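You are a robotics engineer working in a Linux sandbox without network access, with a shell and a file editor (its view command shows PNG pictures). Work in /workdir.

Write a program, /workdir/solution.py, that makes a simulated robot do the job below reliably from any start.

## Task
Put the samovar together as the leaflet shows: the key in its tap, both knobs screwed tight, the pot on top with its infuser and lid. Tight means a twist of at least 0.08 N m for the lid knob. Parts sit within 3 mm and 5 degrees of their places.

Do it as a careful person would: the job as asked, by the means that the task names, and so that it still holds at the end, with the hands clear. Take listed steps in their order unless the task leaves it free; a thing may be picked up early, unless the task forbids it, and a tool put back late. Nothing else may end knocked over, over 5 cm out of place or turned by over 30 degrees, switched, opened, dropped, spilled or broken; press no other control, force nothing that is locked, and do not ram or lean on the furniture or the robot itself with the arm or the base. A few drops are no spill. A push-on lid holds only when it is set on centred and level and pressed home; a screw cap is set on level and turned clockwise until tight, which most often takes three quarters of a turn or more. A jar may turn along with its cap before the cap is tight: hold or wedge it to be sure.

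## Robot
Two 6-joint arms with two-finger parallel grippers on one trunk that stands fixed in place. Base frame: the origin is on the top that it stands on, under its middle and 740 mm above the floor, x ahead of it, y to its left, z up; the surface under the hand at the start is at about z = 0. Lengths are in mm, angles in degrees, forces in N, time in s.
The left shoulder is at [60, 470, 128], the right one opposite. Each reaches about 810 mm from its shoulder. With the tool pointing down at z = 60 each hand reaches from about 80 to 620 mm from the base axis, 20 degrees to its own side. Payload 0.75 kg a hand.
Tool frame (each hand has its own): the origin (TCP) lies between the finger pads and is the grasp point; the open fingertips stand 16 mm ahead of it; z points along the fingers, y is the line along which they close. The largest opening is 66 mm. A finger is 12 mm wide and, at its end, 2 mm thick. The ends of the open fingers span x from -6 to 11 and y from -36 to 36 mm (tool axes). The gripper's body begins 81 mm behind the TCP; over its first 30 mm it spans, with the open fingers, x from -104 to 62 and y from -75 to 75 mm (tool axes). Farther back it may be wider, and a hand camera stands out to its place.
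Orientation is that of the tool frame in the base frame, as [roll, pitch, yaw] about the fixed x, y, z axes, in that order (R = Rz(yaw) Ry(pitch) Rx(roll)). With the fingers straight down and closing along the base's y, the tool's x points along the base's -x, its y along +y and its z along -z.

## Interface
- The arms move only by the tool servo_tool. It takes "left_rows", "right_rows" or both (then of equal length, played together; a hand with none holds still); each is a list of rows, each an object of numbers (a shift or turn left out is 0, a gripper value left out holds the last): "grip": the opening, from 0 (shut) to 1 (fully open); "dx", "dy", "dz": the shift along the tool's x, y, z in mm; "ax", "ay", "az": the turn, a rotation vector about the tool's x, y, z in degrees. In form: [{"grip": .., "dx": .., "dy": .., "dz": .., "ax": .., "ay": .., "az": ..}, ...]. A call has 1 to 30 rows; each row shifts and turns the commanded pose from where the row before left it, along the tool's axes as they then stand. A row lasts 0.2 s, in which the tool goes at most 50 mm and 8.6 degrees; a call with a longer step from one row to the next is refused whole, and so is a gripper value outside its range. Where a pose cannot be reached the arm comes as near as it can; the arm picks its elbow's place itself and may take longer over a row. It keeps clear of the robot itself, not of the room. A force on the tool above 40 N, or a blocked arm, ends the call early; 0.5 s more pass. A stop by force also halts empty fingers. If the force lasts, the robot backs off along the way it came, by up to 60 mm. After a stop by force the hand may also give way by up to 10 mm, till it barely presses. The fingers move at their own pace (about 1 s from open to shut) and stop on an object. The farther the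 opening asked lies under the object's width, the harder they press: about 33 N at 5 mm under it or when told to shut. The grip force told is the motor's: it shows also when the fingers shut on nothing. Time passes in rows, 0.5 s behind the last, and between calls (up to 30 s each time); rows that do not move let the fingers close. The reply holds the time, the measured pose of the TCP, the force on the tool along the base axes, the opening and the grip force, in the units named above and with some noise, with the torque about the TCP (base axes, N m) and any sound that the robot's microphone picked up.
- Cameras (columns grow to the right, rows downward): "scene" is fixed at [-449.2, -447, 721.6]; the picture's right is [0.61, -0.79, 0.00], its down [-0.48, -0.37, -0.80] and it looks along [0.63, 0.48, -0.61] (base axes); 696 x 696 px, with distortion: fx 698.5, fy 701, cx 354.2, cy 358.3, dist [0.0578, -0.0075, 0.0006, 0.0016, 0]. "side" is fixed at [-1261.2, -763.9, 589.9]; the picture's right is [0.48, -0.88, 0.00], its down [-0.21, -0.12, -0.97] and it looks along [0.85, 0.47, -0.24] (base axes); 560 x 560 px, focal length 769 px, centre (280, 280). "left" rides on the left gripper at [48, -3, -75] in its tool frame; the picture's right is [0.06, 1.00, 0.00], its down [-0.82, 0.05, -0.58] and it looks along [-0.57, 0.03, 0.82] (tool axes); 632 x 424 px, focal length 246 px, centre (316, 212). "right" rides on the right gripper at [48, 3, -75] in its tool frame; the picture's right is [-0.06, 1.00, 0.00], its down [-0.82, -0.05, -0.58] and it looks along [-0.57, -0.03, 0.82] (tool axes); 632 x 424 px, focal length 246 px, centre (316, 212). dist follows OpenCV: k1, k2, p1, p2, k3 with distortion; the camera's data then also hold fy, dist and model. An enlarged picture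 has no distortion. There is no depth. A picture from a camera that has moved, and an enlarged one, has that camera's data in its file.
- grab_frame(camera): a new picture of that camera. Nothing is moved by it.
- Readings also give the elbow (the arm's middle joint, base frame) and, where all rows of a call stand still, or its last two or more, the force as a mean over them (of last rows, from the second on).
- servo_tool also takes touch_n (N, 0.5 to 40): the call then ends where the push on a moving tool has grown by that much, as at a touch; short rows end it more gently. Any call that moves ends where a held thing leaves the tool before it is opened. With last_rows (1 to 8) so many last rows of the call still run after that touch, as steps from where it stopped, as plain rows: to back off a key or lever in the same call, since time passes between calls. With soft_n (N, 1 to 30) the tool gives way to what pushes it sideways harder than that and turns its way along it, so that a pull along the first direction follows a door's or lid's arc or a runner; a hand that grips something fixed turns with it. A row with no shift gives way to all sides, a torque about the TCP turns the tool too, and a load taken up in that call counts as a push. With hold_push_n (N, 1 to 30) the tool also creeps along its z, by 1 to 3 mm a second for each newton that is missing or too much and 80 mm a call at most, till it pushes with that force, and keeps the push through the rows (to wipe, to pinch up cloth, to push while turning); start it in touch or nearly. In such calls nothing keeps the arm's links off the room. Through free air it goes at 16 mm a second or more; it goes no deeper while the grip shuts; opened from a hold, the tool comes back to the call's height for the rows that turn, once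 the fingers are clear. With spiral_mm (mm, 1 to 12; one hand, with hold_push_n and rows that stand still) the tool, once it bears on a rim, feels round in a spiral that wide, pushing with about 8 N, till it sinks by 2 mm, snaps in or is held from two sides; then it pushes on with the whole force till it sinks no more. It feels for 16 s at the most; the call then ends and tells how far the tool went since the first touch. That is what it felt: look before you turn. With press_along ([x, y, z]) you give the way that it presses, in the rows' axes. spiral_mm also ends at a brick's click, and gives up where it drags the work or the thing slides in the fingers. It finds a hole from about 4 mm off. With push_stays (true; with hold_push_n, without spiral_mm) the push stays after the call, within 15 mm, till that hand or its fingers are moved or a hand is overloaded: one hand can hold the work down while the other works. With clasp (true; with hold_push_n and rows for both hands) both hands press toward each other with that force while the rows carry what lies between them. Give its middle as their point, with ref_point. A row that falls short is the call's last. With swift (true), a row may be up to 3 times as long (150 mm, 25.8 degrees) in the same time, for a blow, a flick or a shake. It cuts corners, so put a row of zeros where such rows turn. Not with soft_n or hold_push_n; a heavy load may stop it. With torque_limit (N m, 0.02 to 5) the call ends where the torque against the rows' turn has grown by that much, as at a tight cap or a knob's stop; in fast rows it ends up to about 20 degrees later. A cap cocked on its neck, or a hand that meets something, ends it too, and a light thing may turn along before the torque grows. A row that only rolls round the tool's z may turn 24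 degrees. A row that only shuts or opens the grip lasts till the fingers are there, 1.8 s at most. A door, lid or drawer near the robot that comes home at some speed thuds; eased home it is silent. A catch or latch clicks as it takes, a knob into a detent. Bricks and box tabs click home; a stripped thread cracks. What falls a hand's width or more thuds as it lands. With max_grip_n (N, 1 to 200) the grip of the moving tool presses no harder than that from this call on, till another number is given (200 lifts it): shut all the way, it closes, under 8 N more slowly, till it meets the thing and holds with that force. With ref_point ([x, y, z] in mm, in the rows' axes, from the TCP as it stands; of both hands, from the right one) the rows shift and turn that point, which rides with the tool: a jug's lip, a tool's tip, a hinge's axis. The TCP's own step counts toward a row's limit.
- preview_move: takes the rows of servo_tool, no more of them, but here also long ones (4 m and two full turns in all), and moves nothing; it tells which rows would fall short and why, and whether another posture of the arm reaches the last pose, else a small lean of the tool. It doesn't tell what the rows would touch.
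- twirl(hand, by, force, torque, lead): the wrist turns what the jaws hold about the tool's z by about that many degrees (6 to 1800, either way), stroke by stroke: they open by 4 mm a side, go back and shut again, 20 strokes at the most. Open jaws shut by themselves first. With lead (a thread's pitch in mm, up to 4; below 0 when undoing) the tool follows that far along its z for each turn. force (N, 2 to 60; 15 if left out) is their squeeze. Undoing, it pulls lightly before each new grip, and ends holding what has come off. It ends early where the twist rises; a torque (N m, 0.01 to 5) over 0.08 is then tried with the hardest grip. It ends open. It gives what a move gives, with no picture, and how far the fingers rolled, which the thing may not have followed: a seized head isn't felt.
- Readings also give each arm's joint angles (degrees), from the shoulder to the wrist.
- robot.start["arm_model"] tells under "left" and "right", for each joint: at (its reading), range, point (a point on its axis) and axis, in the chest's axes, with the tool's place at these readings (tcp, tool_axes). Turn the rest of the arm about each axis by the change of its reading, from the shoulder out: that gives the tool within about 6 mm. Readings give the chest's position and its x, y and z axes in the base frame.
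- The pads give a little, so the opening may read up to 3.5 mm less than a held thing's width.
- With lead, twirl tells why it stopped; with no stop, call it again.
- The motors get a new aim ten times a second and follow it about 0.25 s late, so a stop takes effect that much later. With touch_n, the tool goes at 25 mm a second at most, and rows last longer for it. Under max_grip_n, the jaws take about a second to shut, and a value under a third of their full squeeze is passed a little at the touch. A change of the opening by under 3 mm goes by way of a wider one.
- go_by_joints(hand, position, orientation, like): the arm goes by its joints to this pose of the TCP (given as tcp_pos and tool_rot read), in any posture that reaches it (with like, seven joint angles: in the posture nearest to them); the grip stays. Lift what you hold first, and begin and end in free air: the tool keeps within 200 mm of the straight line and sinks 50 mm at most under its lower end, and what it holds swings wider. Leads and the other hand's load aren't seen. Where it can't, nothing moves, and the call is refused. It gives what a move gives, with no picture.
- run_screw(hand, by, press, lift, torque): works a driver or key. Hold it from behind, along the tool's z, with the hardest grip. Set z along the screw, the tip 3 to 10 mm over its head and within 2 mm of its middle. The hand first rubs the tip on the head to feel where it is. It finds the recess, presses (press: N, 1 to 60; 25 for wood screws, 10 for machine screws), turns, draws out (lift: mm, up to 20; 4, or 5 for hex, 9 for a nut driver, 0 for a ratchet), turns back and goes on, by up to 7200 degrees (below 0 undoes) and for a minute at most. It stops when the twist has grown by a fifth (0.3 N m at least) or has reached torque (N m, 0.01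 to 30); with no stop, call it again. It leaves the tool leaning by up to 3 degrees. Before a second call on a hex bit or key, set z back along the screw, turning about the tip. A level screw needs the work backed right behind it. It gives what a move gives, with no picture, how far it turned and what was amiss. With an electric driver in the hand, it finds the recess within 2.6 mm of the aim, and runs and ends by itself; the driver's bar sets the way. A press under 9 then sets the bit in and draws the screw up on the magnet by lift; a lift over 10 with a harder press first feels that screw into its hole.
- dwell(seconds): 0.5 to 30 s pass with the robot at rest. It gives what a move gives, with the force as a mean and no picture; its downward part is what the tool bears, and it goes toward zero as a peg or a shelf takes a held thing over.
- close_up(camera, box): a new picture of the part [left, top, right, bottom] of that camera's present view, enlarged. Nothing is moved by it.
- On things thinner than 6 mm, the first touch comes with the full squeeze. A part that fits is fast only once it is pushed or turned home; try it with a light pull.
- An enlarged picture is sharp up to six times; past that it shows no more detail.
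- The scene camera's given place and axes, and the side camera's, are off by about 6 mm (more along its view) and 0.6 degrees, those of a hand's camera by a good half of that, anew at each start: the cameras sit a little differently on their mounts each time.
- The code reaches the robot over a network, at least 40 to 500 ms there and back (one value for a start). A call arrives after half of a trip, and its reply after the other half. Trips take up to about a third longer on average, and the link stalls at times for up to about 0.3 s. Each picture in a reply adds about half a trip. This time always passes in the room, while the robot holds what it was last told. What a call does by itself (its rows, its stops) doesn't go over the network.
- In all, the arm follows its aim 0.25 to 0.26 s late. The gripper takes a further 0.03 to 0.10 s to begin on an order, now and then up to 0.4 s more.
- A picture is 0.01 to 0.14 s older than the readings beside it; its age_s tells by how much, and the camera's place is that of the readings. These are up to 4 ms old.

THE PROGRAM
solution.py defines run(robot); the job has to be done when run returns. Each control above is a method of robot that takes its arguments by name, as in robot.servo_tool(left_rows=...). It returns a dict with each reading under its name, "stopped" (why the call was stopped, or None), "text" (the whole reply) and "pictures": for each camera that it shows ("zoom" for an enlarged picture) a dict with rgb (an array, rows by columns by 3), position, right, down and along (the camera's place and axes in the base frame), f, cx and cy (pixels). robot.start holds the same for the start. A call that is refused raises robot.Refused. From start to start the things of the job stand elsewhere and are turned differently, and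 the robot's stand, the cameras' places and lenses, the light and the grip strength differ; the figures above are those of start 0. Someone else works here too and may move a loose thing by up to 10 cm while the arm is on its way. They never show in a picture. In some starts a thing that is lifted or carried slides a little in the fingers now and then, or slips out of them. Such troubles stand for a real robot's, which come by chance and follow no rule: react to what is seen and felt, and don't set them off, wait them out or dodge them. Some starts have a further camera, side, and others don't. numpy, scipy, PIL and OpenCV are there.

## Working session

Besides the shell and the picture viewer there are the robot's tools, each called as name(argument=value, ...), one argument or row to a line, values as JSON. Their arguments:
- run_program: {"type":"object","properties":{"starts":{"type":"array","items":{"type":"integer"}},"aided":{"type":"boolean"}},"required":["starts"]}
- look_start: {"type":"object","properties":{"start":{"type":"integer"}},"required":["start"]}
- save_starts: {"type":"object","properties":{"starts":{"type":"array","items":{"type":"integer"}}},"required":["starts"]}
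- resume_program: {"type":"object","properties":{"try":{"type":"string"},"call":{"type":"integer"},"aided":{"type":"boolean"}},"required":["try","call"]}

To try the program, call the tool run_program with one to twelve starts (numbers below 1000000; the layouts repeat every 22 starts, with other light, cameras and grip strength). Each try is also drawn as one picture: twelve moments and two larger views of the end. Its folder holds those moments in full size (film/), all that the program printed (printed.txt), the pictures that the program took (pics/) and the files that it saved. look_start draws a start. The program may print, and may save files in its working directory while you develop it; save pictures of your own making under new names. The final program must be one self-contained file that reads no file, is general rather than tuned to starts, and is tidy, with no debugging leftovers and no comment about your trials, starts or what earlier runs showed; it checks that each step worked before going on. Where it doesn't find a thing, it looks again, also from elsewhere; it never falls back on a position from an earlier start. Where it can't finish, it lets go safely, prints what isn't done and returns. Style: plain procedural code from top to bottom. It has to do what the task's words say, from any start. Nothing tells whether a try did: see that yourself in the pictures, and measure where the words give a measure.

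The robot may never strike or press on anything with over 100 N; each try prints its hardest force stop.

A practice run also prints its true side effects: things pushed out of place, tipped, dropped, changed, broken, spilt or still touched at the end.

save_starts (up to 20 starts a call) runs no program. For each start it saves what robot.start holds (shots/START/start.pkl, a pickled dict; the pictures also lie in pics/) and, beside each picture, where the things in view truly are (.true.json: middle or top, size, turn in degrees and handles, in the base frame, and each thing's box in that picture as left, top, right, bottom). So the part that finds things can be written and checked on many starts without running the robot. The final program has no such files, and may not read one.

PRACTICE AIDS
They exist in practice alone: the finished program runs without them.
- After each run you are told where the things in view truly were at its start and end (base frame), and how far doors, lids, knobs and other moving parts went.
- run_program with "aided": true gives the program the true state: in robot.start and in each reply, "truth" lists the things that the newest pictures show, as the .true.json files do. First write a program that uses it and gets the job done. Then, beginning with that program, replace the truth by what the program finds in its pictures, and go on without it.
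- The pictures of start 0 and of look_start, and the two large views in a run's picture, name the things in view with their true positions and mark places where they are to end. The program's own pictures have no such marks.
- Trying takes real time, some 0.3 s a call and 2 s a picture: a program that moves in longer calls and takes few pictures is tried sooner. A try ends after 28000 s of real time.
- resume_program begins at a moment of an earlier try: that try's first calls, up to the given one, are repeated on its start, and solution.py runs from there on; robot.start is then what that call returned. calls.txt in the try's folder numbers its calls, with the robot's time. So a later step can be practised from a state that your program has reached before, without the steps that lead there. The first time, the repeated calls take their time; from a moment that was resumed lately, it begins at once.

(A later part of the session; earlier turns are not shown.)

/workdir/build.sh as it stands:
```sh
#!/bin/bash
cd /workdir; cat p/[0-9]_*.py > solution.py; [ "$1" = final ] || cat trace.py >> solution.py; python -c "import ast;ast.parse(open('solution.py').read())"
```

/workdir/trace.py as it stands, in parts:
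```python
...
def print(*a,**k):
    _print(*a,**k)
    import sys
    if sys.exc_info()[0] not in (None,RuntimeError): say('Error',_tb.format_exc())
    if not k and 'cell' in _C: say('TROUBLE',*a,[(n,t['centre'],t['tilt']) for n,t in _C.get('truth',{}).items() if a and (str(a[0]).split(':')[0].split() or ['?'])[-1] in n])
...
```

```bash
cd /workdir; ./build.sh final; awk 'length>120' solution.py | wc -l; python -c "import solution; print('ok')"; grep -n "open(\|truth\|imwrite\|pickle" solution.py; grep -n "print(" solution.py; diff solution_037.py solution.py; rm -rf p_039; cp -r p p_039; cp solution.py solution_039.py
```

```text
0
ok
1948:            print(f'{name}: {trouble}')
1964:        print('Not done:', ', '.join(dict.fromkeys(name for _, name in to_do)))
1966:        print('The samovar is put together.')
9c9
< from itertools import takewhile
---
> from itertools import product, takewhile
134,135c134,136
< # lies: tilts about its x at which it rests after a fall. rights: tilt from which it drops back upright.
< # propped: (tilt, roll) in which it may lean on another thing. pinches: (point, width, tilts) of grips when fallen.
---
> # lies: tilts about its x at which it rests after a fall, rolls: its turns about its own axis then.
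> # rights: tilt from which it drops back upright. propped: (tilt, roll) in which it may lean on another thing.
> # pinches: (point, width, tilts) of grips when fallen or hemmed in.
182c183
<         support='lid', seat=(0, 0, 21.4), entry=22, play=0.7,
---
>         support='lid', seat=(0, 0, 21.4), entry=22, play=0.7, within=1.6,
196c197
<         lies=(66, -66, 95, -95), rights=15, pinches=[((0, 0, 77), 54.6, range(20, 71, 5))]),
---
>         lies=(66, 95), rolls=(-41, -139), rights=15, pinches=[((0, 0, 77), 54.6, range(20, 71, 5))]),
761,762c762,763
<         corners = corners_of(name)
<         for tilt, roll in [(tilt, 0) for tilt in PARTS[name]['lies']] + PARTS[name].get('propped', []):
---
>         part, corners = PARTS[name], corners_of(name)
>         for tilt, roll in [*product(part['lies'], part.get('rolls', [0])), *part.get('propped', [])]:
847,862d847
< def likely_headings(cell, hand, picture, name, search):
<     """Turns of a part, its round core fitted first, at which the rest of it lies best on edges."""
<     T, screens = relative(cell, hand + ' camera', name)[0], screens_for(cell, hand, name)
<     shape = shape_of(cell, name)
<     rest = [solid for solid in shape if 'profile' not in solid or solid['frame'][:3, 3].any()]
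<     core = [solid for solid in shape if all(solid is not other for other in rest)]
<     if name != 'key':
<         T = twisted(T, fit(picture, core, T, search, screens)[0])
<     small = reduced(picture, 2)
<     maps, turns = edge_maps(small), np.arange(0, PARTS[name]['symmetry'], 4)
<     merit = np.array([edge_share(small, maps, rest, twisted(T, (0, 0, 0, 0, 0, turn)), screens + [(core, T)],
<                                  np.zeros((1, 3)))[0] for turn in turns])
<     merit[(merit < np.roll(merit, 1)) | (merit < np.roll(merit, -1))] = -1
<     return turns[np.argsort(-merit)[:3]]
< 
< 
876a862,880
> def likely_headings(cell, hand, picture, name, guess):
>     """A guessed pose turned about the part's axis so that what stands off its round core lies best on edges."""
>     if not PARTS[name]['symmetry'] or (name == 'key' and lean(guess)):
>         return [guess]
>     search = suppose(cell, hand, name, guess)
>     T, screens = relative(cell, hand + ' camera', name)[0], screens_for(cell, hand, name)
>     shape = shape_of(cell, name)
>     rest = [solid for solid in shape if 'profile' not in solid or solid['frame'][:3, 3].any()]
>     core = [solid for solid in shape if all(solid is not other for other in rest)]
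>     if name != 'key':
>         T = twisted(T, fit(picture, core, T, search, screens)[0])
>     small = reduced(picture, 2)
>     maps, turns = edge_maps(small), np.arange(0, PARTS[name]['symmetry'], 4)
>     merit = np.array([edge_share(small, maps, rest, twisted(T, (0, 0, 0, 0, 0, turn)), screens + [(core, T)],
>                                  np.zeros((1, 3)))[0] for turn in turns])
>     merit[(merit < np.roll(merit, 1)) | (merit < np.roll(merit, -1))] = -1
>     return [guess @ pose(turn=(0, 0, turn)) for turn in turns[np.argsort(-merit)[:3]]]
> 
> 
886,888d889
<     if PARTS[name]['symmetry'] and not lean(guesses[0]):
<         turns = likely_headings(cell, hand, picture, name, suppose(cell, hand, name, guesses[0]))
<         guesses[:1] = [guesses[0] @ pose(turn=(0, 0, turn)) for turn in turns]
890c891
<     for guess in guesses:
---
>     for guess in [turned for guess in guesses for turned in likely_headings(cell, hand, picture, name, guess)]:
898c899,900
<     if share < (SURE_FIT if PARTS[name]['size'] < 20 else GOOD_FIT + 0.07) or share_visible(cell, hand, name) < 0.6:
---
>     hidden = share_visible(cell, hand, name) < (0.35 if cell['parent'].get('lid') == name else 0.6)
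>     if hidden or share < (SURE_FIT if PARTS[name]['size'] < 20 else GOOD_FIT + 0.07):
1011c1013
< def ease(cell, hand, joints):
---
> def ease(joints):
1098c1100
<     nodes = np.array([*ends, *(joints for joints in nodes if ease(cell, hand, joints) > -3 and is_free(joints))])
---
>     nodes = np.array([*ends, *(joints for joints in nodes if ease(joints) > -3 and is_free(joints))])
1133,1134c1135,1136
<     least = min(ease(cell, hand, arm['joints']) - 1, -3)
<     path = list(takewhile(lambda joints: ease(cell, hand, joints) > least, path)) or [arm['joints']]
---
>     least = min(ease(arm['joints']) - 1, -3)
>     path = list(takewhile(lambda joints: ease(joints) > least, path)) or [arm['joints']]
1183c1185
<                 margin = min(ease(cell, hand, joints) - 2, room(cell, hand, joints, points, cylinders) - 25)
---
>                 margin = min(ease(joints) - 2, room(cell, hand, joints, points, cylinders) - 25)
1327c1329
<         margin = min(margin, ease(cell, hand, joints))
---
>         margin = min(margin, ease(joints))
1375c1377
<     """A grip on a fallen part from which the hand can seat it or stand it up, or else at least move it."""
---
>     """A grip on an awkwardly lying part from which the hand can seat it or stand it up, or else at least move it."""
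1466,1468c1468,1470
<     """The hand and the grip for a part: the nearer hand if it can get at it."""
<     plan = plan_pinch if lean(where(cell, name)) > FALLEN else plan_grip
<     for hand in (nearer_hand(cell, name), OTHER[nearer_hand(cell, name)]):
---
>     """The hand and the grip for a part: the nearer hand if it can get at it, and if need be a grip just to move it."""
>     plans = [plan_grip] * (lean(where(cell, name)) <= FALLEN) + [plan_pinch] * is_loose(cell, name)
>     for plan, hand in product(plans, (nearer_hand(cell, name), OTHER[nearer_hand(cell, name)])):
1610c1612
<     if abs(tilt) > part['rights'] and min(abs(abs(tilt) - np.abs(part['lies']))) > 12:
---
>     if abs(tilt) > part['rights'] and min(abs(abs(tilt) - rest) for rest in part['lies']) > 12:
1902c1904,1905
<          (fit_part, 'pot'), (fit_part, 'infuser'), (square, 'pot'), (fit_part, 'pot lid'), (square, 'pot lid')]
---
>          (square, 'crown'), (fit_part, 'pot'), (fit_part, 'infuser'), (square, 'pot'), (fit_part, 'pot lid'),
>          (square, 'pot lid')]
```

run_program(
  starts=[236,237,238,239,240,241,242,243,244,245,246,247],
  aided=false,
)

```text
start 236: the program ran to its end; ended at 1105 s after 786 calls; force stops 0; side effects: none; picture: runs/039_start236/film.png
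truly, at the start (base frame, mm): brass samovar middle [202.0, 37.0, 92.0], turned -91.0 degrees; tap key middle [59.0, 234.0, 38.0], turned -89.0 degrees; samovar lid middle [208.0, 293.0, 26.0], turned -89.0 degrees; samovar crown middle [93.0, -321.0, 24.0], turned -76.0 degrees; flowered samovar pot middle [242.0, -248.0, 44.0], turned -76.0 degrees; tea infuser middle [124.0, -217.0, 26.0], turned -76.0 degrees; china pot lid middle [187.0, -331.0, 21.0], turned -76.0 degrees; lid knob middle [71.0, 350.0, 18.0], turned -89.0 degrees; lid knob middle [73.0, 295.0, 18.0], turned -89.0 degrees; samovar leaflet middle [505.0, 251.0, 133.0], turned -82.0 degrees; green tray middle [158.0, 292.0, 15.0], turned -89.0 degrees; green tray middle [162.0, -267.0, 7.0], turned -76.0 degrees
truly, at the end (base frame, mm): brass samovar middle [203.0, 37.0, 92.0], turned -89.0 degrees; tap key middle [124.0, 36.0, 110.0], turned -89.0 degrees; samovar lid middle [239.0, 37.0, 198.0], turned -90.0 degrees; samovar crown middle [239.0, 37.0, 217.0], turned 46.0 degrees; flowered samovar pot middle [239.0, 35.0, 260.0], turned -89.0 degrees; tea infuser middle [239.0, 37.0, 280.0], turned -171.0 degrees; china pot lid middle [239.0, 36.0, 312.0], turned -145.0 degrees; lid knob middle [239.0, -19.0, 200.0], turned 76.0 degrees; lid knob middle [240.0, 93.0, 200.0], turned -65.0 degrees; green tray middle [158.0, 292.0, 15.0], turned -89.0 degrees; green tray middle [162.0, -267.0, 7.0], turned -76.0 degrees; samovar leaflet middle [505.0, 251.0, 133.0], turned -82.0 degrees
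The samovar is put together.

start 237: the program ran to its end; ended at 1100 s after 706 calls; force stops 0; side effects: none; picture: runs/039_start237/film.png
truly, at the start (base frame, mm): brass samovar middle [233.0, 2.0, 92.0], turned -92.0 degrees; tap key middle [36.0, 234.0, 38.0], turned -95.0 degrees; samovar lid middle [190.0, 277.0, 26.0], turned -95.0 degrees; samovar crown middle [112.0, -308.0, 24.0], turned -87.0 degrees; flowered samovar pot middle [272.0, -267.0, 44.0], turned -87.0 degrees; tea infuser middle [163.0, -213.0, 26.0], turned -87.0 degrees; china pot lid middle [201.0, -337.0, 21.0], turned -87.0 degrees; lid knob middle [60.0, 348.0, 18.0], turned -95.0 degrees; lid knob middle [55.0, 293.0, 18.0], turned -95.0 degrees; samovar leaflet middle [491.0, 334.0, 133.0], turned -85.0 degrees; green tray middle [190.0, -269.0, 7.0], turned -87.0 degrees; green tray middle [140.0, 281.0, 15.0], turned -95.0 degrees
truly, at the end (base frame, mm): brass samovar middle [234.0, 3.0, 92.0], turned -90.0 degrees; tap key middle [155.0, 3.0, 110.0], turned -91.0 degrees; samovar lid middle [270.0, 1.0, 198.0], turned -90.0 degrees; samovar crown middle [270.0, 1.0, 217.0], turned 15.0 degrees; flowered samovar pot middle [269.0, 1.0, 260.0], turned -90.0 degrees; tea infuser middle [270.0, 2.0, 280.0], turned 14.0 degrees; china pot lid middle [270.0, 2.0, 312.0], turned 20.0 degrees; lid knob middle [270.0, -55.0, 200.0], turned 90.0 degrees; lid knob middle [271.0, 57.0, 200.0], turned -74.0 degrees; green tray middle [190.0, -269.0, 7.0], turned -87.0 degrees; green tray middle [140.0, 282.0, 15.0], turned -95.0 degrees; samovar leaflet middle [491.0, 334.0, 133.0], turned -85.0 degrees
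The samovar is put together.

start 238: the program ran to its end; ended at 1183 s after 866 calls; force stops 0; side effects: none; picture: runs/039_start238/film.png
truly, at the start (base frame, mm): brass samovar middle [197.0, 28.0, 92.0], turned -86.0 degrees; tap key middle [77.0, 229.0, 38.0], turned -88.0 degrees; samovar lid middle [226.0, 289.0, 26.0], turned -88.0 degrees; samovar crown middle [92.0, -282.0, 24.0], turned -88.0 degrees; flowered samovar pot middle [253.0, -243.0, 44.0], turned -88.0 degrees; tea infuser middle [144.0, -187.0, 26.0], turned -88.0 degrees; china pot lid middle [181.0, -312.0, 21.0], turned -88.0 degrees; lid knob middle [89.0, 344.0, 18.0], turned -88.0 degrees; lid knob middle [91.0, 290.0, 18.0], turned -88.0 degrees; samovar leaflet middle [502.0, 238.0, 133.0], turned -85.0 degrees; green tray middle [171.0, -244.0, 7.0], turned -88.0 degrees; green tray middle [176.0, 287.0, 15.0], turned -88.0 degrees
truly, at the end (base frame, mm): brass samovar middle [198.0, 28.0, 92.0], turned -87.0 degrees; tap key middle [119.0, 23.0, 110.0], turned -87.0 degrees; samovar lid middle [234.0, 29.0, 198.0], turned -88.0 degrees; samovar crown middle [233.0, 29.0, 217.0], turned 131.0 degrees; flowered samovar pot middle [234.0, 29.0, 260.0], turned -88.0 degrees; tea infuser middle [234.0, 31.0, 280.0], turned 14.0 degrees; china pot lid middle [234.0, 32.0, 312.0], turned 25.0 degrees; lid knob middle [232.0, 85.0, 200.0], turned 74.0 degrees; lid knob middle [236.0, -27.0, 200.0], turned 30.0 degrees; green tray middle [176.0, 288.0, 15.0], turned -88.0 degrees; green tray middle [171.0, -244.0, 7.0], turned -88.0 degrees; samovar leaflet middle [502.0, 238.0, 133.0], turned -85.0 degrees
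The samovar is put together.

start 239: the program ran to its end; ended at 1117 s after 811 calls; force stops 0; side effects: none; picture: runs/039_start239/film.png
truly, at the start (base frame, mm): brass samovar middle [223.0, -6.0, 92.0], turned -89.0 degrees; tap key middle [26.0, 219.0, 38.0], turned -100.0 degrees; samovar lid middle [184.0, 246.0, 26.0], turned -100.0 degrees; samovar crown middle [77.0, -299.0, 24.0], turned -89.0 degrees; flowered samovar pot middle [238.0, -261.0, 44.0], turned -89.0 degrees; tea infuser middle [130.0, -204.0, 26.0], turned -89.0 degrees; china pot lid middle [166.0, -329.0, 21.0], turned -89.0 degrees; lid knob middle [62.0, 329.0, 18.0], turned -100.0 degrees; lid knob middle [52.0, 275.0, 18.0], turned -100.0 degrees; green tray middle [135.0, 255.0, 15.0], turned -100.0 degrees; green tray middle [156.0, -261.0, 7.0], turned -89.0 degrees; samovar leaflet middle [446.0, 355.0, 133.0], turned -82.0 degrees
truly, at the end (base frame, mm): brass samovar middle [224.0, -6.0, 92.0], turned -88.0 degrees; tap key middle [145.0, -9.0, 110.0], turned -88.0 degrees; samovar lid middle [261.0, -4.0, 198.0], turned -87.0 degrees; samovar crown middle [260.0, -5.0, 217.0], turned 44.0 degrees; flowered samovar pot middle [260.0, -7.0, 260.0], turned -88.0 degrees; tea infuser middle [260.0, -6.0, 280.0], turned 172.0 degrees; china pot lid middle [261.0, -6.0, 312.0], turned 172.0 degrees; lid knob middle [258.0, 52.0, 200.0], turned 72.0 degrees; lid knob middle [263.0, -60.0, 200.0], turned 14.0 degrees; green tray middle [156.0, -261.0, 7.0], turned -89.0 degrees; green tray middle [135.0, 256.0, 15.0], turned -101.0 degrees; samovar leaflet middle [446.0, 355.0, 133.0], turned -82.0 degrees
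The samovar is put together.

start 240: the program ran to its end; ended at 1111 s after 783 calls; force stops 0; side effects: none; picture: runs/039_start240/film.png
truly, at the start (base frame, mm): brass samovar middle [226.0, -7.0, 92.0], turned -88.0 degrees; tap key middle [48.0, 233.0, 38.0], turned -102.0 degrees; samovar lid middle [207.0, 255.0, 26.0], turned -102.0 degrees; samovar crown middle [76.0, -316.0, 24.0], turned -79.0 degrees; flowered samovar pot middle [229.0, -253.0, 44.0], turned -79.0 degrees; tea infuser middle [113.0, -214.0, 26.0], turned -79.0 degrees; china pot lid middle [168.0, -332.0, 21.0], turned -79.0 degrees; lid knob middle [88.0, 342.0, 18.0], turned -102.0 degrees; lid knob middle [76.0, 289.0, 18.0], turned -102.0 degrees; green tray middle [148.0, -267.0, 7.0], turned -79.0 degrees; green tray middle [158.0, 265.0, 15.0], turned -102.0 degrees; samovar leaflet middle [520.0, 260.0, 133.0], turned -99.0 degrees
truly, at the end (base frame, mm): brass samovar middle [226.0, -7.0, 92.0], turned -88.0 degrees; tap key middle [147.0, -9.0, 110.0], turned -88.0 degrees; samovar lid middle [261.0, -6.0, 198.0], turned -88.0 degrees; samovar crown middle [261.0, -7.0, 217.0], turned 121.0 degrees; flowered samovar pot middle [262.0, -7.0, 260.0], turned -88.0 degrees; tea infuser middle [262.0, -6.0, 280.0], turned 172.0 degrees; china pot lid middle [262.0, -7.0, 312.0], turned 52.0 degrees; lid knob middle [263.0, -62.0, 200.0], turned 46.0 degrees; lid knob middle [259.0, 50.0, 200.0], turned -99.0 degrees; green tray middle [158.0, 266.0, 15.0], turned -103.0 degrees; green tray middle [148.0, -267.0, 7.0], turned -79.0 degrees; samovar leaflet middle [520.0, 260.0, 133.0], turned -99.0 degrees
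The samovar is put together.

start 241: the program ran to its end; ended at 1219 s after 854 calls; force stops 0; side effects: none; picture: runs/039_start241/film.png
truly, at the start (base frame, mm): brass samovar middle [200.0, 8.0, 92.0], turned -90.0 degrees; tap key middle [60.0, 229.0, 38.0], turned -91.0 degrees; samovar lid middle [211.0, 282.0, 26.0], turned -91.0 degrees; samovar crown middle [80.0, -305.0, 24.0], turned -83.0 degrees; flowered samovar pot middle [237.0, -253.0, 44.0], turned -83.0 degrees; tea infuser middle [124.0, -207.0, 26.0], turned -83.0 degrees; china pot lid middle [171.0, -328.0, 21.0], turned -83.0 degrees; lid knob middle [77.0, 344.0, 18.0], turned -91.0 degrees; lid knob middle [76.0, 289.0, 18.0], turned -91.0 degrees; green tray middle [156.0, -261.0, 7.0], turned -83.0 degrees; green tray middle [161.0, 282.0, 15.0], turned -91.0 degrees; samovar leaflet middle [515.0, 332.0, 133.0], turned -96.0 degrees
truly, at the end (base frame, mm): brass samovar middle [200.0, 8.0, 92.0], turned -91.0 degrees; tap key middle [121.0, 9.0, 110.0], turned -91.0 degrees; samovar lid middle [236.0, 7.0, 198.0], turned -91.0 degrees; samovar crown middle [236.0, 7.0, 217.0], turned 26.0 degrees; flowered samovar pot middle [236.0, 7.0, 260.0], turned -90.0 degrees; tea infuser middle [237.0, 8.0, 280.0], turned -174.0 degrees; china pot lid middle [237.0, 7.0, 312.0], turned -162.0 degrees; lid knob middle [235.0, -49.0, 200.0], turned 84.0 degrees; lid knob middle [237.0, 63.0, 200.0], turned -81.0 degrees; green tray middle [161.0, 283.0, 15.0], turned -91.0 degrees; green tray middle [156.0, -261.0, 7.0], turned -83.0 degrees; samovar leaflet middle [515.0, 332.0, 133.0], turned -96.0 degrees
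crown: things beside it have been moved
The samovar is put together.

start 242: the program ran to its end; ended at 1268 s after 745 calls; force stops 0; side effects: none; picture: runs/039_start242/film.png
truly, at the start (base frame, mm): brass samovar middle [208.0, 15.0, 92.0], turned -90.0 degrees; tap key middle [74.0, 215.0, 38.0], turned -86.0 degrees; samovar lid middle [220.0, 279.0, 26.0], turned -86.0 degrees; samovar crown middle [93.0, -288.0, 24.0], turned -86.0 degrees; flowered samovar pot middle [253.0, -244.0, 44.0], turned -86.0 degrees; tea infuser middle [142.0, -191.0, 26.0], turned -86.0 degrees; china pot lid middle [183.0, -315.0, 21.0], turned -86.0 degrees; lid knob middle [82.0, 330.0, 18.0], turned -86.0 degrees; lid knob middle [85.0, 275.0, 18.0], turned -86.0 degrees; samovar leaflet middle [488.0, 320.0, 133.0], turned -104.0 degrees; green tray middle [171.0, -248.0, 7.0], turned -86.0 degrees; green tray middle [170.0, 276.0, 15.0], turned -86.0 degrees
truly, at the end (base frame, mm): brass samovar middle [209.0, 15.0, 92.0], turned -89.0 degrees; tap key middle [130.0, 13.0, 110.0], turned -89.0 degrees; samovar lid middle [245.0, 17.0, 198.0], turned -90.0 degrees; samovar crown middle [245.0, 16.0, 217.0], turned 16.0 degrees; flowered samovar pot middle [245.0, 16.0, 260.0], turned -89.0 degrees; tea infuser middle [276.0, -102.0, 25.0], turned 146.0 degrees; china pot lid middle [183.0, -315.0, 21.0], turned -86.0 degrees; lid knob middle [246.0, -39.0, 200.0], turned 89.0 degrees; lid knob middle [245.0, 73.0, 200.0], turned -85.0 degrees; green tray middle [171.0, -248.0, 7.0], turned -86.0 degrees; green tray middle [170.0, 276.0, 15.0], turned -86.0 degrees; samovar leaflet middle [488.0, 320.0, 133.0], turned -104.0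 degrees
infuser: stopped in row 9 (right hand): the held thing left the tool; the commanded pose is now the measured one
infuser: no grip is in reach
infuser: no grip is in reach
infuser: no grip is in reach
infuser: no grip is in reach
infuser: no grip is in reach
infuser: no grip is in reach
infuser: no grip is in reach
Not done: infuser, pot, pot lid

start 243: the program ran to its end; ended at 1275 s after 712 calls; force stops 0; side effects: none; picture: runs/039_start243/film.png
truly, at the start (base frame, mm): brass samovar middle [216.0, -2.0, 92.0], turned -90.0 degrees; tap key middle [52.0, 229.0, 38.0], turned -102.0 degrees; samovar lid middle [210.0, 250.0, 26.0], turned -102.0 degrees; samovar crown middle [112.0, -308.0, 24.0], turned -85.0 degrees; flowered samovar pot middle [270.0, -259.0, 44.0], turned -85.0 degrees; tea infuser middle [158.0, -210.0, 26.0], turned -85.0 degrees; china pot lid middle [203.0, -332.0, 21.0], turned -85.0 degrees; lid knob middle [91.0, 338.0, 18.0], turned -102.0 degrees; lid knob middle [80.0, 284.0, 18.0], turned -102.0 degrees; samovar leaflet middle [498.0, 278.0, 133.0], turned -95.0 degrees; green tray middle [188.0, -265.0, 7.0], turned -85.0 degrees; green tray middle [162.0, 261.0, 15.0], turned -102.0 degrees
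truly, at the end (base frame, mm): brass samovar middle [216.0, -2.0, 92.0], turned -89.0 degrees; tap key middle [137.0, -3.0, 110.0], turned -89.0 degrees; samovar lid middle [254.0, -1.0, 198.0], turned -91.0 degrees; samovar crown middle [254.0, -1.0, 217.0], turned -3.0 degrees; flowered samovar pot middle [253.0, -4.0, 260.0], turned -89.0 degrees; tea infuser middle [253.0, -2.0, 280.0], turned 163.0 degrees; china pot lid middle [253.0, -3.0, 312.0], turned -153.0 degrees; lid knob middle [253.0, -57.0, 200.0], turned 68.0 degrees; lid knob middle [254.0, 55.0, 200.0], turned -99.0 degrees; green tray middle [188.0, -265.0, 7.0], turned -85.0 degrees; green tray middle [161.0, 261.0, 15.0], turned -102.0 degrees; samovar leaflet middle [498.0, 278.0, 133.0], turned -95.0 degrees
The samovar is put together.

start 244: the program ran to its end; ended at 1059 s after 731 calls; force stops 0; side effects: none; picture: runs/039_start244/film.png
truly, at the start (base frame, mm): brass samovar middle [200.0, 29.0, 92.0], turned -91.0 degrees; tap key middle [26.0, 221.0, 38.0], turned -87.0 degrees; samovar lid middle [173.0, 284.0, 26.0], turned -87.0 degrees; samovar crown middle [70.0, -275.0, 24.0], turned -85.0 degrees; flowered samovar pot middle [228.0, -229.0, 44.0], turned -85.0 degrees; tea infuser middle [117.0, -178.0, 26.0], turned -85.0 degrees; china pot lid middle [160.0, -301.0, 21.0], turned -85.0 degrees; lid knob middle [35.0, 337.0, 18.0], turned -87.0 degrees; lid knob middle [38.0, 282.0, 18.0], turned -87.0 degrees; samovar leaflet middle [495.0, 285.0, 133.0], turned -88.0 degrees; green tray middle [147.0, -234.0, 7.0], turned -85.0 degrees; green tray middle [123.0, 281.0, 15.0], turned -87.0 degrees
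truly, at the end (base frame, mm): brass samovar middle [200.0, 29.0, 92.0], turned -91.0 degrees; tap key middle [121.0, 30.0, 110.0], turned -91.0 degrees; samovar lid middle [236.0, 28.0, 198.0], turned -91.0 degrees; samovar crown middle [236.0, 28.0, 217.0], turned 25.0 degrees; flowered samovar pot middle [236.0, 26.0, 260.0], turned -91.0 degrees; tea infuser middle [236.0, 27.0, 280.0], turned 161.0 degrees; china pot lid middle [236.0, 27.0, 312.0], turned -167.0 degrees; lid knob middle [234.0, -28.0, 200.0], turned 68.0 degrees; lid knob middle [237.0, 84.0, 200.0], turned -53.0 degrees; green tray middle [123.0, 282.0, 15.0], turned -87.0 degrees; green tray middle [147.0, -234.0, 7.0], turned -85.0 degrees; samovar leaflet middle [495.0, 285.0, 133.0], turned -88.0 degrees
The samovar is put together.

start 245: the program ran to its end; ended at 1326 s after 873 calls; force stops 0; side effects: none; picture: runs/039_start245/film.png
truly, at the start (base frame, mm): brass samovar middle [199.0, 10.0, 92.0], turned -84.0 degrees; tap key middle [45.0, 218.0, 38.0], turned -82.0 degrees; samovar lid middle [186.0, 294.0, 26.0], turned -82.0 degrees; samovar crown middle [92.0, -278.0, 24.0], turned -89.0 degrees; flowered samovar pot middle [253.0, -241.0, 44.0], turned -89.0 degrees; tea infuser middle [145.0, -184.0, 26.0], turned -89.0 degrees; china pot lid middle [180.0, -309.0, 21.0], turned -89.0 degrees; lid knob middle [44.0, 334.0, 18.0], turned -82.0 degrees; lid knob middle [52.0, 280.0, 18.0], turned -82.0 degrees; samovar leaflet middle [475.0, 322.0, 133.0], turned -98.0 degrees; green tray middle [171.0, -242.0, 7.0], turned -89.0 degrees; green tray middle [136.0, 287.0, 15.0], turned -82.0 degrees
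truly, at the end (base frame, mm): brass samovar middle [199.0, 11.0, 92.0], turned -83.0 degrees; tap key middle [120.0, 0.0, 110.0], turned -83.0 degrees; samovar lid middle [235.0, 16.0, 198.0], turned -84.0 degrees; samovar crown middle [235.0, 16.0, 217.0], turned 129.0 degrees; flowered samovar pot middle [235.0, 12.0, 260.0], turned -85.0 degrees; tea infuser middle [235.0, 14.0, 280.0], turned 18.0 degrees; china pot lid middle [235.0, 15.0, 312.0], turned -171.0 degrees; lid knob middle [241.0, -40.0, 200.0], turned 106.0 degrees; lid knob middle [229.0, 71.0, 200.0], turned -65.0 degrees; green tray middle [171.0, -242.0, 7.0], turned -89.0 degrees; green tray middle [136.0, 288.0, 15.0], turned -82.0 degrees; samovar leaflet middle [475.0, 322.0, 133.0], turned -98.0 degrees
The samovar is put together.

start 246: the program ran to its end; ended at 1437 s after 804 calls; force stops 0; side effects: none; picture: runs/039_start246/film.png
truly, at the start (base frame, mm): brass samovar middle [205.0, 24.0, 92.0], turned -91.0 degrees; tap key middle [37.0, 233.0, 38.0], turned -87.0 degrees; samovar lid middle [183.0, 297.0, 26.0], turned -87.0 degrees; samovar crown middle [94.0, -283.0, 24.0], turned -89.0 degrees; flowered samovar pot middle [255.0, -246.0, 44.0], turned -89.0 degrees; tea infuser middle [147.0, -189.0, 26.0], turned -89.0 degrees; china pot lid middle [183.0, -314.0, 21.0], turned -89.0 degrees; lid knob middle [45.0, 348.0, 18.0], turned -87.0 degrees; lid knob middle [48.0, 293.0, 18.0], turned -87.0 degrees; samovar leaflet middle [467.0, 244.0, 133.0], turned -81.0 degrees; green tray middle [133.0, 294.0, 15.0], turned -87.0 degrees; green tray middle [173.0, -246.0, 7.0], turned -89.0 degrees
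truly, at the end (base frame, mm): brass samovar middle [207.0, 25.0, 92.0], turned -88.0 degrees; tap key middle [128.0, 22.0, 110.0], turned -88.0 degrees; samovar lid middle [245.0, 25.0, 198.0], turned -89.0 degrees; samovar crown middle [245.0, 25.0, 217.0], turned 29.0 degrees; flowered samovar pot middle [243.0, 24.0, 260.0], turned -88.0 degrees; tea infuser middle [244.0, 25.0, 280.0], turned 14.0 degrees; china pot lid middle [245.0, 25.0, 312.0], turned -176.0 degrees; lid knob middle [246.0, -31.0, 200.0], turned 94.0 degrees; lid knob middle [243.0, 81.0, 200.0], turned -61.0 degrees; green tray middle [173.0, -246.0, 7.0], turned -89.0 degrees; green tray middle [134.0, 295.0, 15.0], turned -87.0 degrees; samovar leaflet middle [467.0, 244.0, 133.0], turned -81.0 degrees
The samovar is put together.

start 247: the program ran to its end; ended at 1488 s after 870 calls; force stops 0; side effects: none; picture: runs/039_start247/film.png
truly, at the start (base frame, mm): brass samovar middle [202.0, 2.0, 92.0], turned -88.0 degrees; tap key middle [34.0, 212.0, 38.0], turned -92.0 degrees; samovar lid middle [186.0, 262.0, 26.0], turned -92.0 degrees; samovar crown middle [75.0, -297.0, 24.0], turned -90.0 degrees; flowered samovar pot middle [237.0, -264.0, 44.0], turned -90.0 degrees; tea infuser middle [130.0, -204.0, 26.0], turned -90.0 degrees; china pot lid middle [163.0, -331.0, 21.0], turned -90.0 degrees; lid knob middle [53.0, 327.0, 18.0], turned -92.0 degrees; lid knob middle [51.0, 272.0, 18.0], turned -92.0 degrees; samovar leaflet middle [492.0, 345.0, 133.0], turned -94.0 degrees; green tray middle [155.0, -263.0, 7.0], turned -90.0 degrees; green tray middle [136.0, 264.0, 15.0], turned -92.0 degrees
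truly, at the end (base frame, mm): brass samovar middle [204.0, 2.0, 92.0], turned -89.0 degrees; tap key middle [125.0, 1.0, 110.0], turned -89.0 degrees; samovar lid middle [241.0, 2.0, 198.0], turned -90.0 degrees; samovar crown middle [242.0, 2.0, 217.0], turned 35.0 degrees; flowered samovar pot middle [242.0, 3.0, 260.0], turned -90.0 degrees; tea infuser middle [241.0, 4.0, 280.0], turned 161.0 degrees; china pot lid middle [241.0, 3.0, 312.0], turned 20.0 degrees; lid knob middle [241.0, -54.0, 200.0], turned 93.0 degrees; lid knob middle [241.0, 58.0, 200.0], turned -72.0 degrees; green tray middle [156.0, -262.0, 7.0], turned -90.0 degrees; green tray middle [136.0, 265.0, 15.0], turned -92.0 degrees; samovar leaflet middle [492.0, 345.0, 133.0], turned -94.0 degrees
crown: the fingers did not get to it
crown: things beside it have been moved
pot: stopped in row 10 (right hand): the held thing left the tool; the commanded pose is now the measured one
pot: no grip is in reach
pot: it is no longer where it was
The samovar is put together.
```

```bash
cd /workdir; cat > ends039.txt <<'E'
236: 203 37 92 -89, 124 36 110 -89, 239 37 198 -90, 239 37 217 46, 239 35 260 -89, 239 37 280 -171, 239 36 312 -145, 239 -19 200 76, 240 93 200 -65
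237: 234 3 92 -90, 155 3 110 -91, 270 1 198 -90, 270 1 217 15, 269 1 260 -90, 270 2 280 14, 270 2 312 20, 270 -55 200 90, 271 57 200 -74
238: 198 28 92 -87, 119 23 110 -87, 234 29 198 -88, 233 29 217 131, 234 29 260 -88, 234 31 280 14, 234 32 312 25, 232 85 200 74, 236 -27 200 30
239: 224 -6 92 -88, 145 -9 110 -88, 261 -4 198 -87, 260 -5 217 44, 260 -7 260 -88, 260 -6 280 172, 261 -6 312 172, 258 52 200 72, 263 -60 200 14
240: 226 -7 92 -88, 147 -9 110 -88, 261 -6 198 -88, 261 -7 217 121, 262 -7 260 -88, 262 -6 280 172, 262 -7 312 52, 263 -62 200 46, 259 50 200 -99
241: 200 8 92 -91, 121 9 110 -91, 236 7 198 -91, 236 7 217 26, 236 7 260 -90, 237 8 280 -174, 237 7 312 -162, 235 -49 200 84, 237 63 200 -81
243: 216 -2 92 -89, 137 -3 110 -89, 254 -1 198 -91, 254 -1 217 -3, 253 -4 260 -89, 253 -2 280 163, 253 -3 312 -153, 253 -57 200 68, 254 55 200 -99
244: 200 29 92 -91, 121 30 110 -91, 236 28 198 -91, 236 28 217 25, 236 26 260 -91, 236 27 280 161, 236 27 312 -167, 234 -28 200 68, 237 84 200 -53
245: 199 11 92 -83, 120 0 110 -83, 235 16 198 -84, 235 16 217 129, 235 12 260 -85, 235 14 280 18, 235 15 312 -171, 241 -40 200 106, 229 71 200 -65
246: 207 25 92 -88, 128 22 110 -88, 245 25 198 -89, 245 25 217 29, 243 24 260 -88, 244 25 280 14, 245 25 312 -176, 246 -31 200 94, 243 81 200 -61
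247: 204 2 92 -89, 125 1 110 -89, 241 2 198 -90, 242 2 217 35, 242 3 260 -90, 241 4 280 161, 241 3 312 20, 241 -54 200 93, 241 58 200 -72
E
python ends.py ends039.txt; cat ends.py; python joint.py 039; cat joint.py; ls runs/039_start242 | head -20; cat runs/039_start242/printed.txt
```

```text
236 key 0.6 lid 0.7 crown 0.9 pot 1.7 infuser 0.7 potlid 1.7 knob 0.5 knob 1.1 | max 1.7 | yaw key 0 lid -1 pot 0
237 key 0.4 lid 2.0 crown 2.1 pot 1.7 infuser 1.1 potlid 1.0 knob 0.5 knob 1.1 | max 2.1 | yaw key -1 lid 0 pot 0
238 key 0.9 lid 0.9 crown 1.6 pot 0.4 infuser 1.1 potlid 2.1 knob 0.5 knob 0.5 | max 2.1 | yaw key 0 lid -1 pot -1
239 key 0.5 lid 1.0 crown 0.6 pot 1.4 infuser 1.3 potlid 1.5 knob 0.6 knob 1.1 | max 1.5 | yaw key 0 lid 1 pot 0
240 key 0.9 lid 1.3 crown 1.9 pot 0.5 infuser 0.4 potlid 1.3 knob 0.5 knob 0.5 | max 1.9 | yaw key 0 lid 0 pot 0
241 key 0.6 lid 0.5 crown 0.7 pot 0.7 infuser 1.0 potlid 0.8 knob 0.5 knob 0.5 | max 1.0 | yaw key 0 lid 0 pot 1
243 key 0.6 lid 1.7 crown 1.8 pot 1.8 infuser 1.0 potlid 1.8 knob 0.5 knob 1.1 | max 1.8 | yaw key 0 lid -2 pot 0
244 key 0.6 lid 0.5 crown 0.7 pot 1.5 infuser 1.4 potlid 1.4 knob 1.1 knob 0.5 | max 1.5 | yaw key 0 lid 0 pot 0
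245 key 1.5 lid 0.6 crown 0.8 pot 2.5 infuser 1.4 potlid 0.4 knob 0.7 knob 0.6 | max 2.5 | yaw key 0 lid -1 pot -2
246 key 0.5 lid 2.1 crown 2.2 pot 1.4 infuser 1.5 potlid 2.1 knob 0.5 knob 1.1 | max 2.2 | yaw key 0 lid -1 pot 0
247 key 0.6 lid 1.0 crown 1.9 pot 2.2 infuser 1.6 potlid 0.8 knob 0.5 knob 0.5 | max 2.2 | yaw key 0 lid -1 pot -1
"""Offsets of the reported true end poses from their places. Rows: x y z yaw of body, key, lid, crown, pot, infuser, pot lid, knob, knob."""
import sys, numpy as np
names = 'key lid crown pot infuser potlid knob knob'.split()
for line in open(sys.argv[1]):
    if not line.strip(): continue
    s, rest = line.split(':')
    r = np.array([[float(v) for v in item.split()] for item in rest.split(',')])
    a = np.radians(r[0, 3]); R = np.array([[np.cos(a), -np.sin(a)], [np.sin(a), np.cos(a)]])
    axis = r[0, :2] + R @ (0, 36.3)
    b = np.radians(r[2, 3]); L = np.array([np.cos(b), np.sin(b)])
    want = [(*(axis + R @ (0, -115.5)), 109.6), (*axis, 197.9), (*axis, 217.5), (*(axis + R @ (0.95, 0)), 260.3), (*axis, 280.2), (*axis, 312)]
    off = [np.linalg.norm(r[i + 1, :3] - w) for i, w in enumerate(want)]
    off += [min(np.linalg.norm(r[i, :3] - (*(r[2, :2] + k * 55.7 * L), 200.4)) for k in (1, -1)) for i in (7, 8)]
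    yaw = lambda i, m: (r[i, 3] - r[0, 3] + m / 2) % m - m / 2
    print(s, ' '.join(f'{n} {o:.1f}' for n, o in zip(names, off)), f'| max {max(off):.1f} | yaw key {yaw(1,180):.0f} lid {yaw(2,360):.0f} pot {yaw(4,360):.0f}')
236 lid 0.2/0.7/1.3 crown 0.3/0.9/1.5 pot 1.0/1.8/2.5 infuser 0.3/0.9/1.5 potlid 1.0/1.7/2.5 | crown-lid >= 0.1
237 lid 1.4/2.0/2.7 crown 1.3/2.1/2.9 pot 1.1/1.8/2.5 infuser 0.4/1.2/1.9 potlid 0.4/1.2/1.9 | crown-lid >= 0.1
238 lid 0.5/1.0/1.6 crown 0.8/1.4/2.0 pot 0.2/0.6/1.1 infuser 0.6/1.2/1.9 potlid 1.5/2.2/2.8 | crown-lid >= 0.3
239 lid 0.2/0.8/1.4 crown 0.1/0.5/0.9 pot 0.7/1.4/2.2 infuser 0.6/1.4/2.1 potlid 0.8/1.5/2.2 | crown-lid >= 0.5
240 lid 0.9/1.4/2.0 crown 1.1/1.8/2.3 pot 0.2/0.7/1.3 infuser 0.2/0.7/1.2 potlid 0.7/1.4/2.1 | crown-lid >= 0.4
241 lid 0.2/0.7/1.2 crown 0.2/0.7/1.3 pot 0.2/0.8/1.5 infuser 0.3/1.0/1.7 potlid 0.3/0.9/1.5 | crown-lid >= 0.1
243 lid 0.9/1.4/1.9 crown 1.1/1.7/2.4 pot 1.1/1.8/2.6 infuser 0.3/1.0/1.7 potlid 1.0/1.8/2.5 | crown-lid >= 0.1
244 lid 0.4/0.9/1.4 crown 0.2/0.7/1.3 pot 0.8/1.5/2.3 infuser 0.8/1.5/2.2 potlid 0.7/1.5/2.2 | crown-lid >= 0.1
245 lid 0.2/0.5/0.9 crown 0.3/0.8/1.3 pot 1.9/2.4/3.0 infuser 0.9/1.4/2.0 potlid 0.2/0.6/1.1 | crown-lid >= 0.1
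246 lid 1.3/1.9/2.5 crown 1.4/2.1/2.8 pot 0.7/1.4/2.2 infuser 0.7/1.5/2.2 potlid 1.4/2.1/2.8 | crown-lid >= 0.1
247 lid 0.4/1.0/1.6 crown 1.0/1.6/2.2 pot 1.4/2.1/2.8 infuser 0.8/1.6/2.3 potlid 0.3/0.9/1.5 | crown-lid >= 0.3
"""Offsets from the samovar's axis that agree with all rounded true poses of a try (5 %, median, 95 %)."""
import sys, numpy as np
rng = np.random.default_rng(0)
def e(a): a = np.radians(a); return np.c_[np.cos(a), np.sin(a)]
for run in sys.argv[1:]:
  for line in open(f'ends{run}.txt'):
    if not line.strip(): continue
    s, rest = line.split(':'); r = np.array([[float(v) for v in item.split()] for item in rest.split(',')])
    n = 400000; u = lambda i: r[i, :2] + rng.uniform(-.5, .5, (n, 2)); ang = lambda i: r[i, 3] + rng.uniform(-.5, .5, n)
    a = ang(0); axis = u(0) + (36.3 + rng.normal(0, .2, (n, 1))) * e(a + 90)
    key = axis - 115.5 * e(a + 90) + rng.normal(0, .25, (n, 2))
    ok = (abs(key - r[1, :2]) < .5).all(1); axis, a = axis[ok], a[ok]
    lid, b = u(2), ang(2); k1, k2 = sorted((r[7, :2], r[8, :2]), key=lambda k: k[1])
    ok = (abs(lid + 55.7 * e(b) + rng.normal(0, .12, (n, 2)) - k1) < .5).all(1) & (abs(lid - 55.7 * e(b) + rng.normal(0, .12, (n, 2)) - k2) < .5).all(1)
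    lid = lid[ok]
    if not len(lid) or not len(axis): print(s, 'no agreement', len(lid), len(axis)); continue
    i = rng.integers(len(axis), size=n); axis, a = axis[i], a[i]; lid = lid[rng.integers(len(lid), size=n)]; crown = u(3)
    gap = np.linalg.norm(crown - lid, axis=1); ok = gap < 1.0
    q = lambda d: '%.1f/%.1f/%.1f' % tuple(np.percentile(np.linalg.norm(d, axis=1)[ok], (5, 50, 95)))
    print(s, 'lid', q(lid - axis), 'crown', q(crown - axis), 'pot', q(u(4) - axis - .95 * e(a)), 'infuser', q(u(5) - axis), 'potlid', q(u(6) - axis), '| crown-lid >= %.1f' % np.percentile(gap, 1))
calls.txt
film
film.png
pics
printed.txt
solution.py
infuser: stopped in row 9 (right hand): the held thing left the tool; the commanded pose is now the measured one
infuser: no grip is in reach
infuser: no grip is in reach
infuser: no grip is in reach
infuser: no grip is in reach
infuser: no grip is in reach
infuser: no grip is in reach
infuser: no grip is in reach
Not done: infuser, pot, pot lid
```

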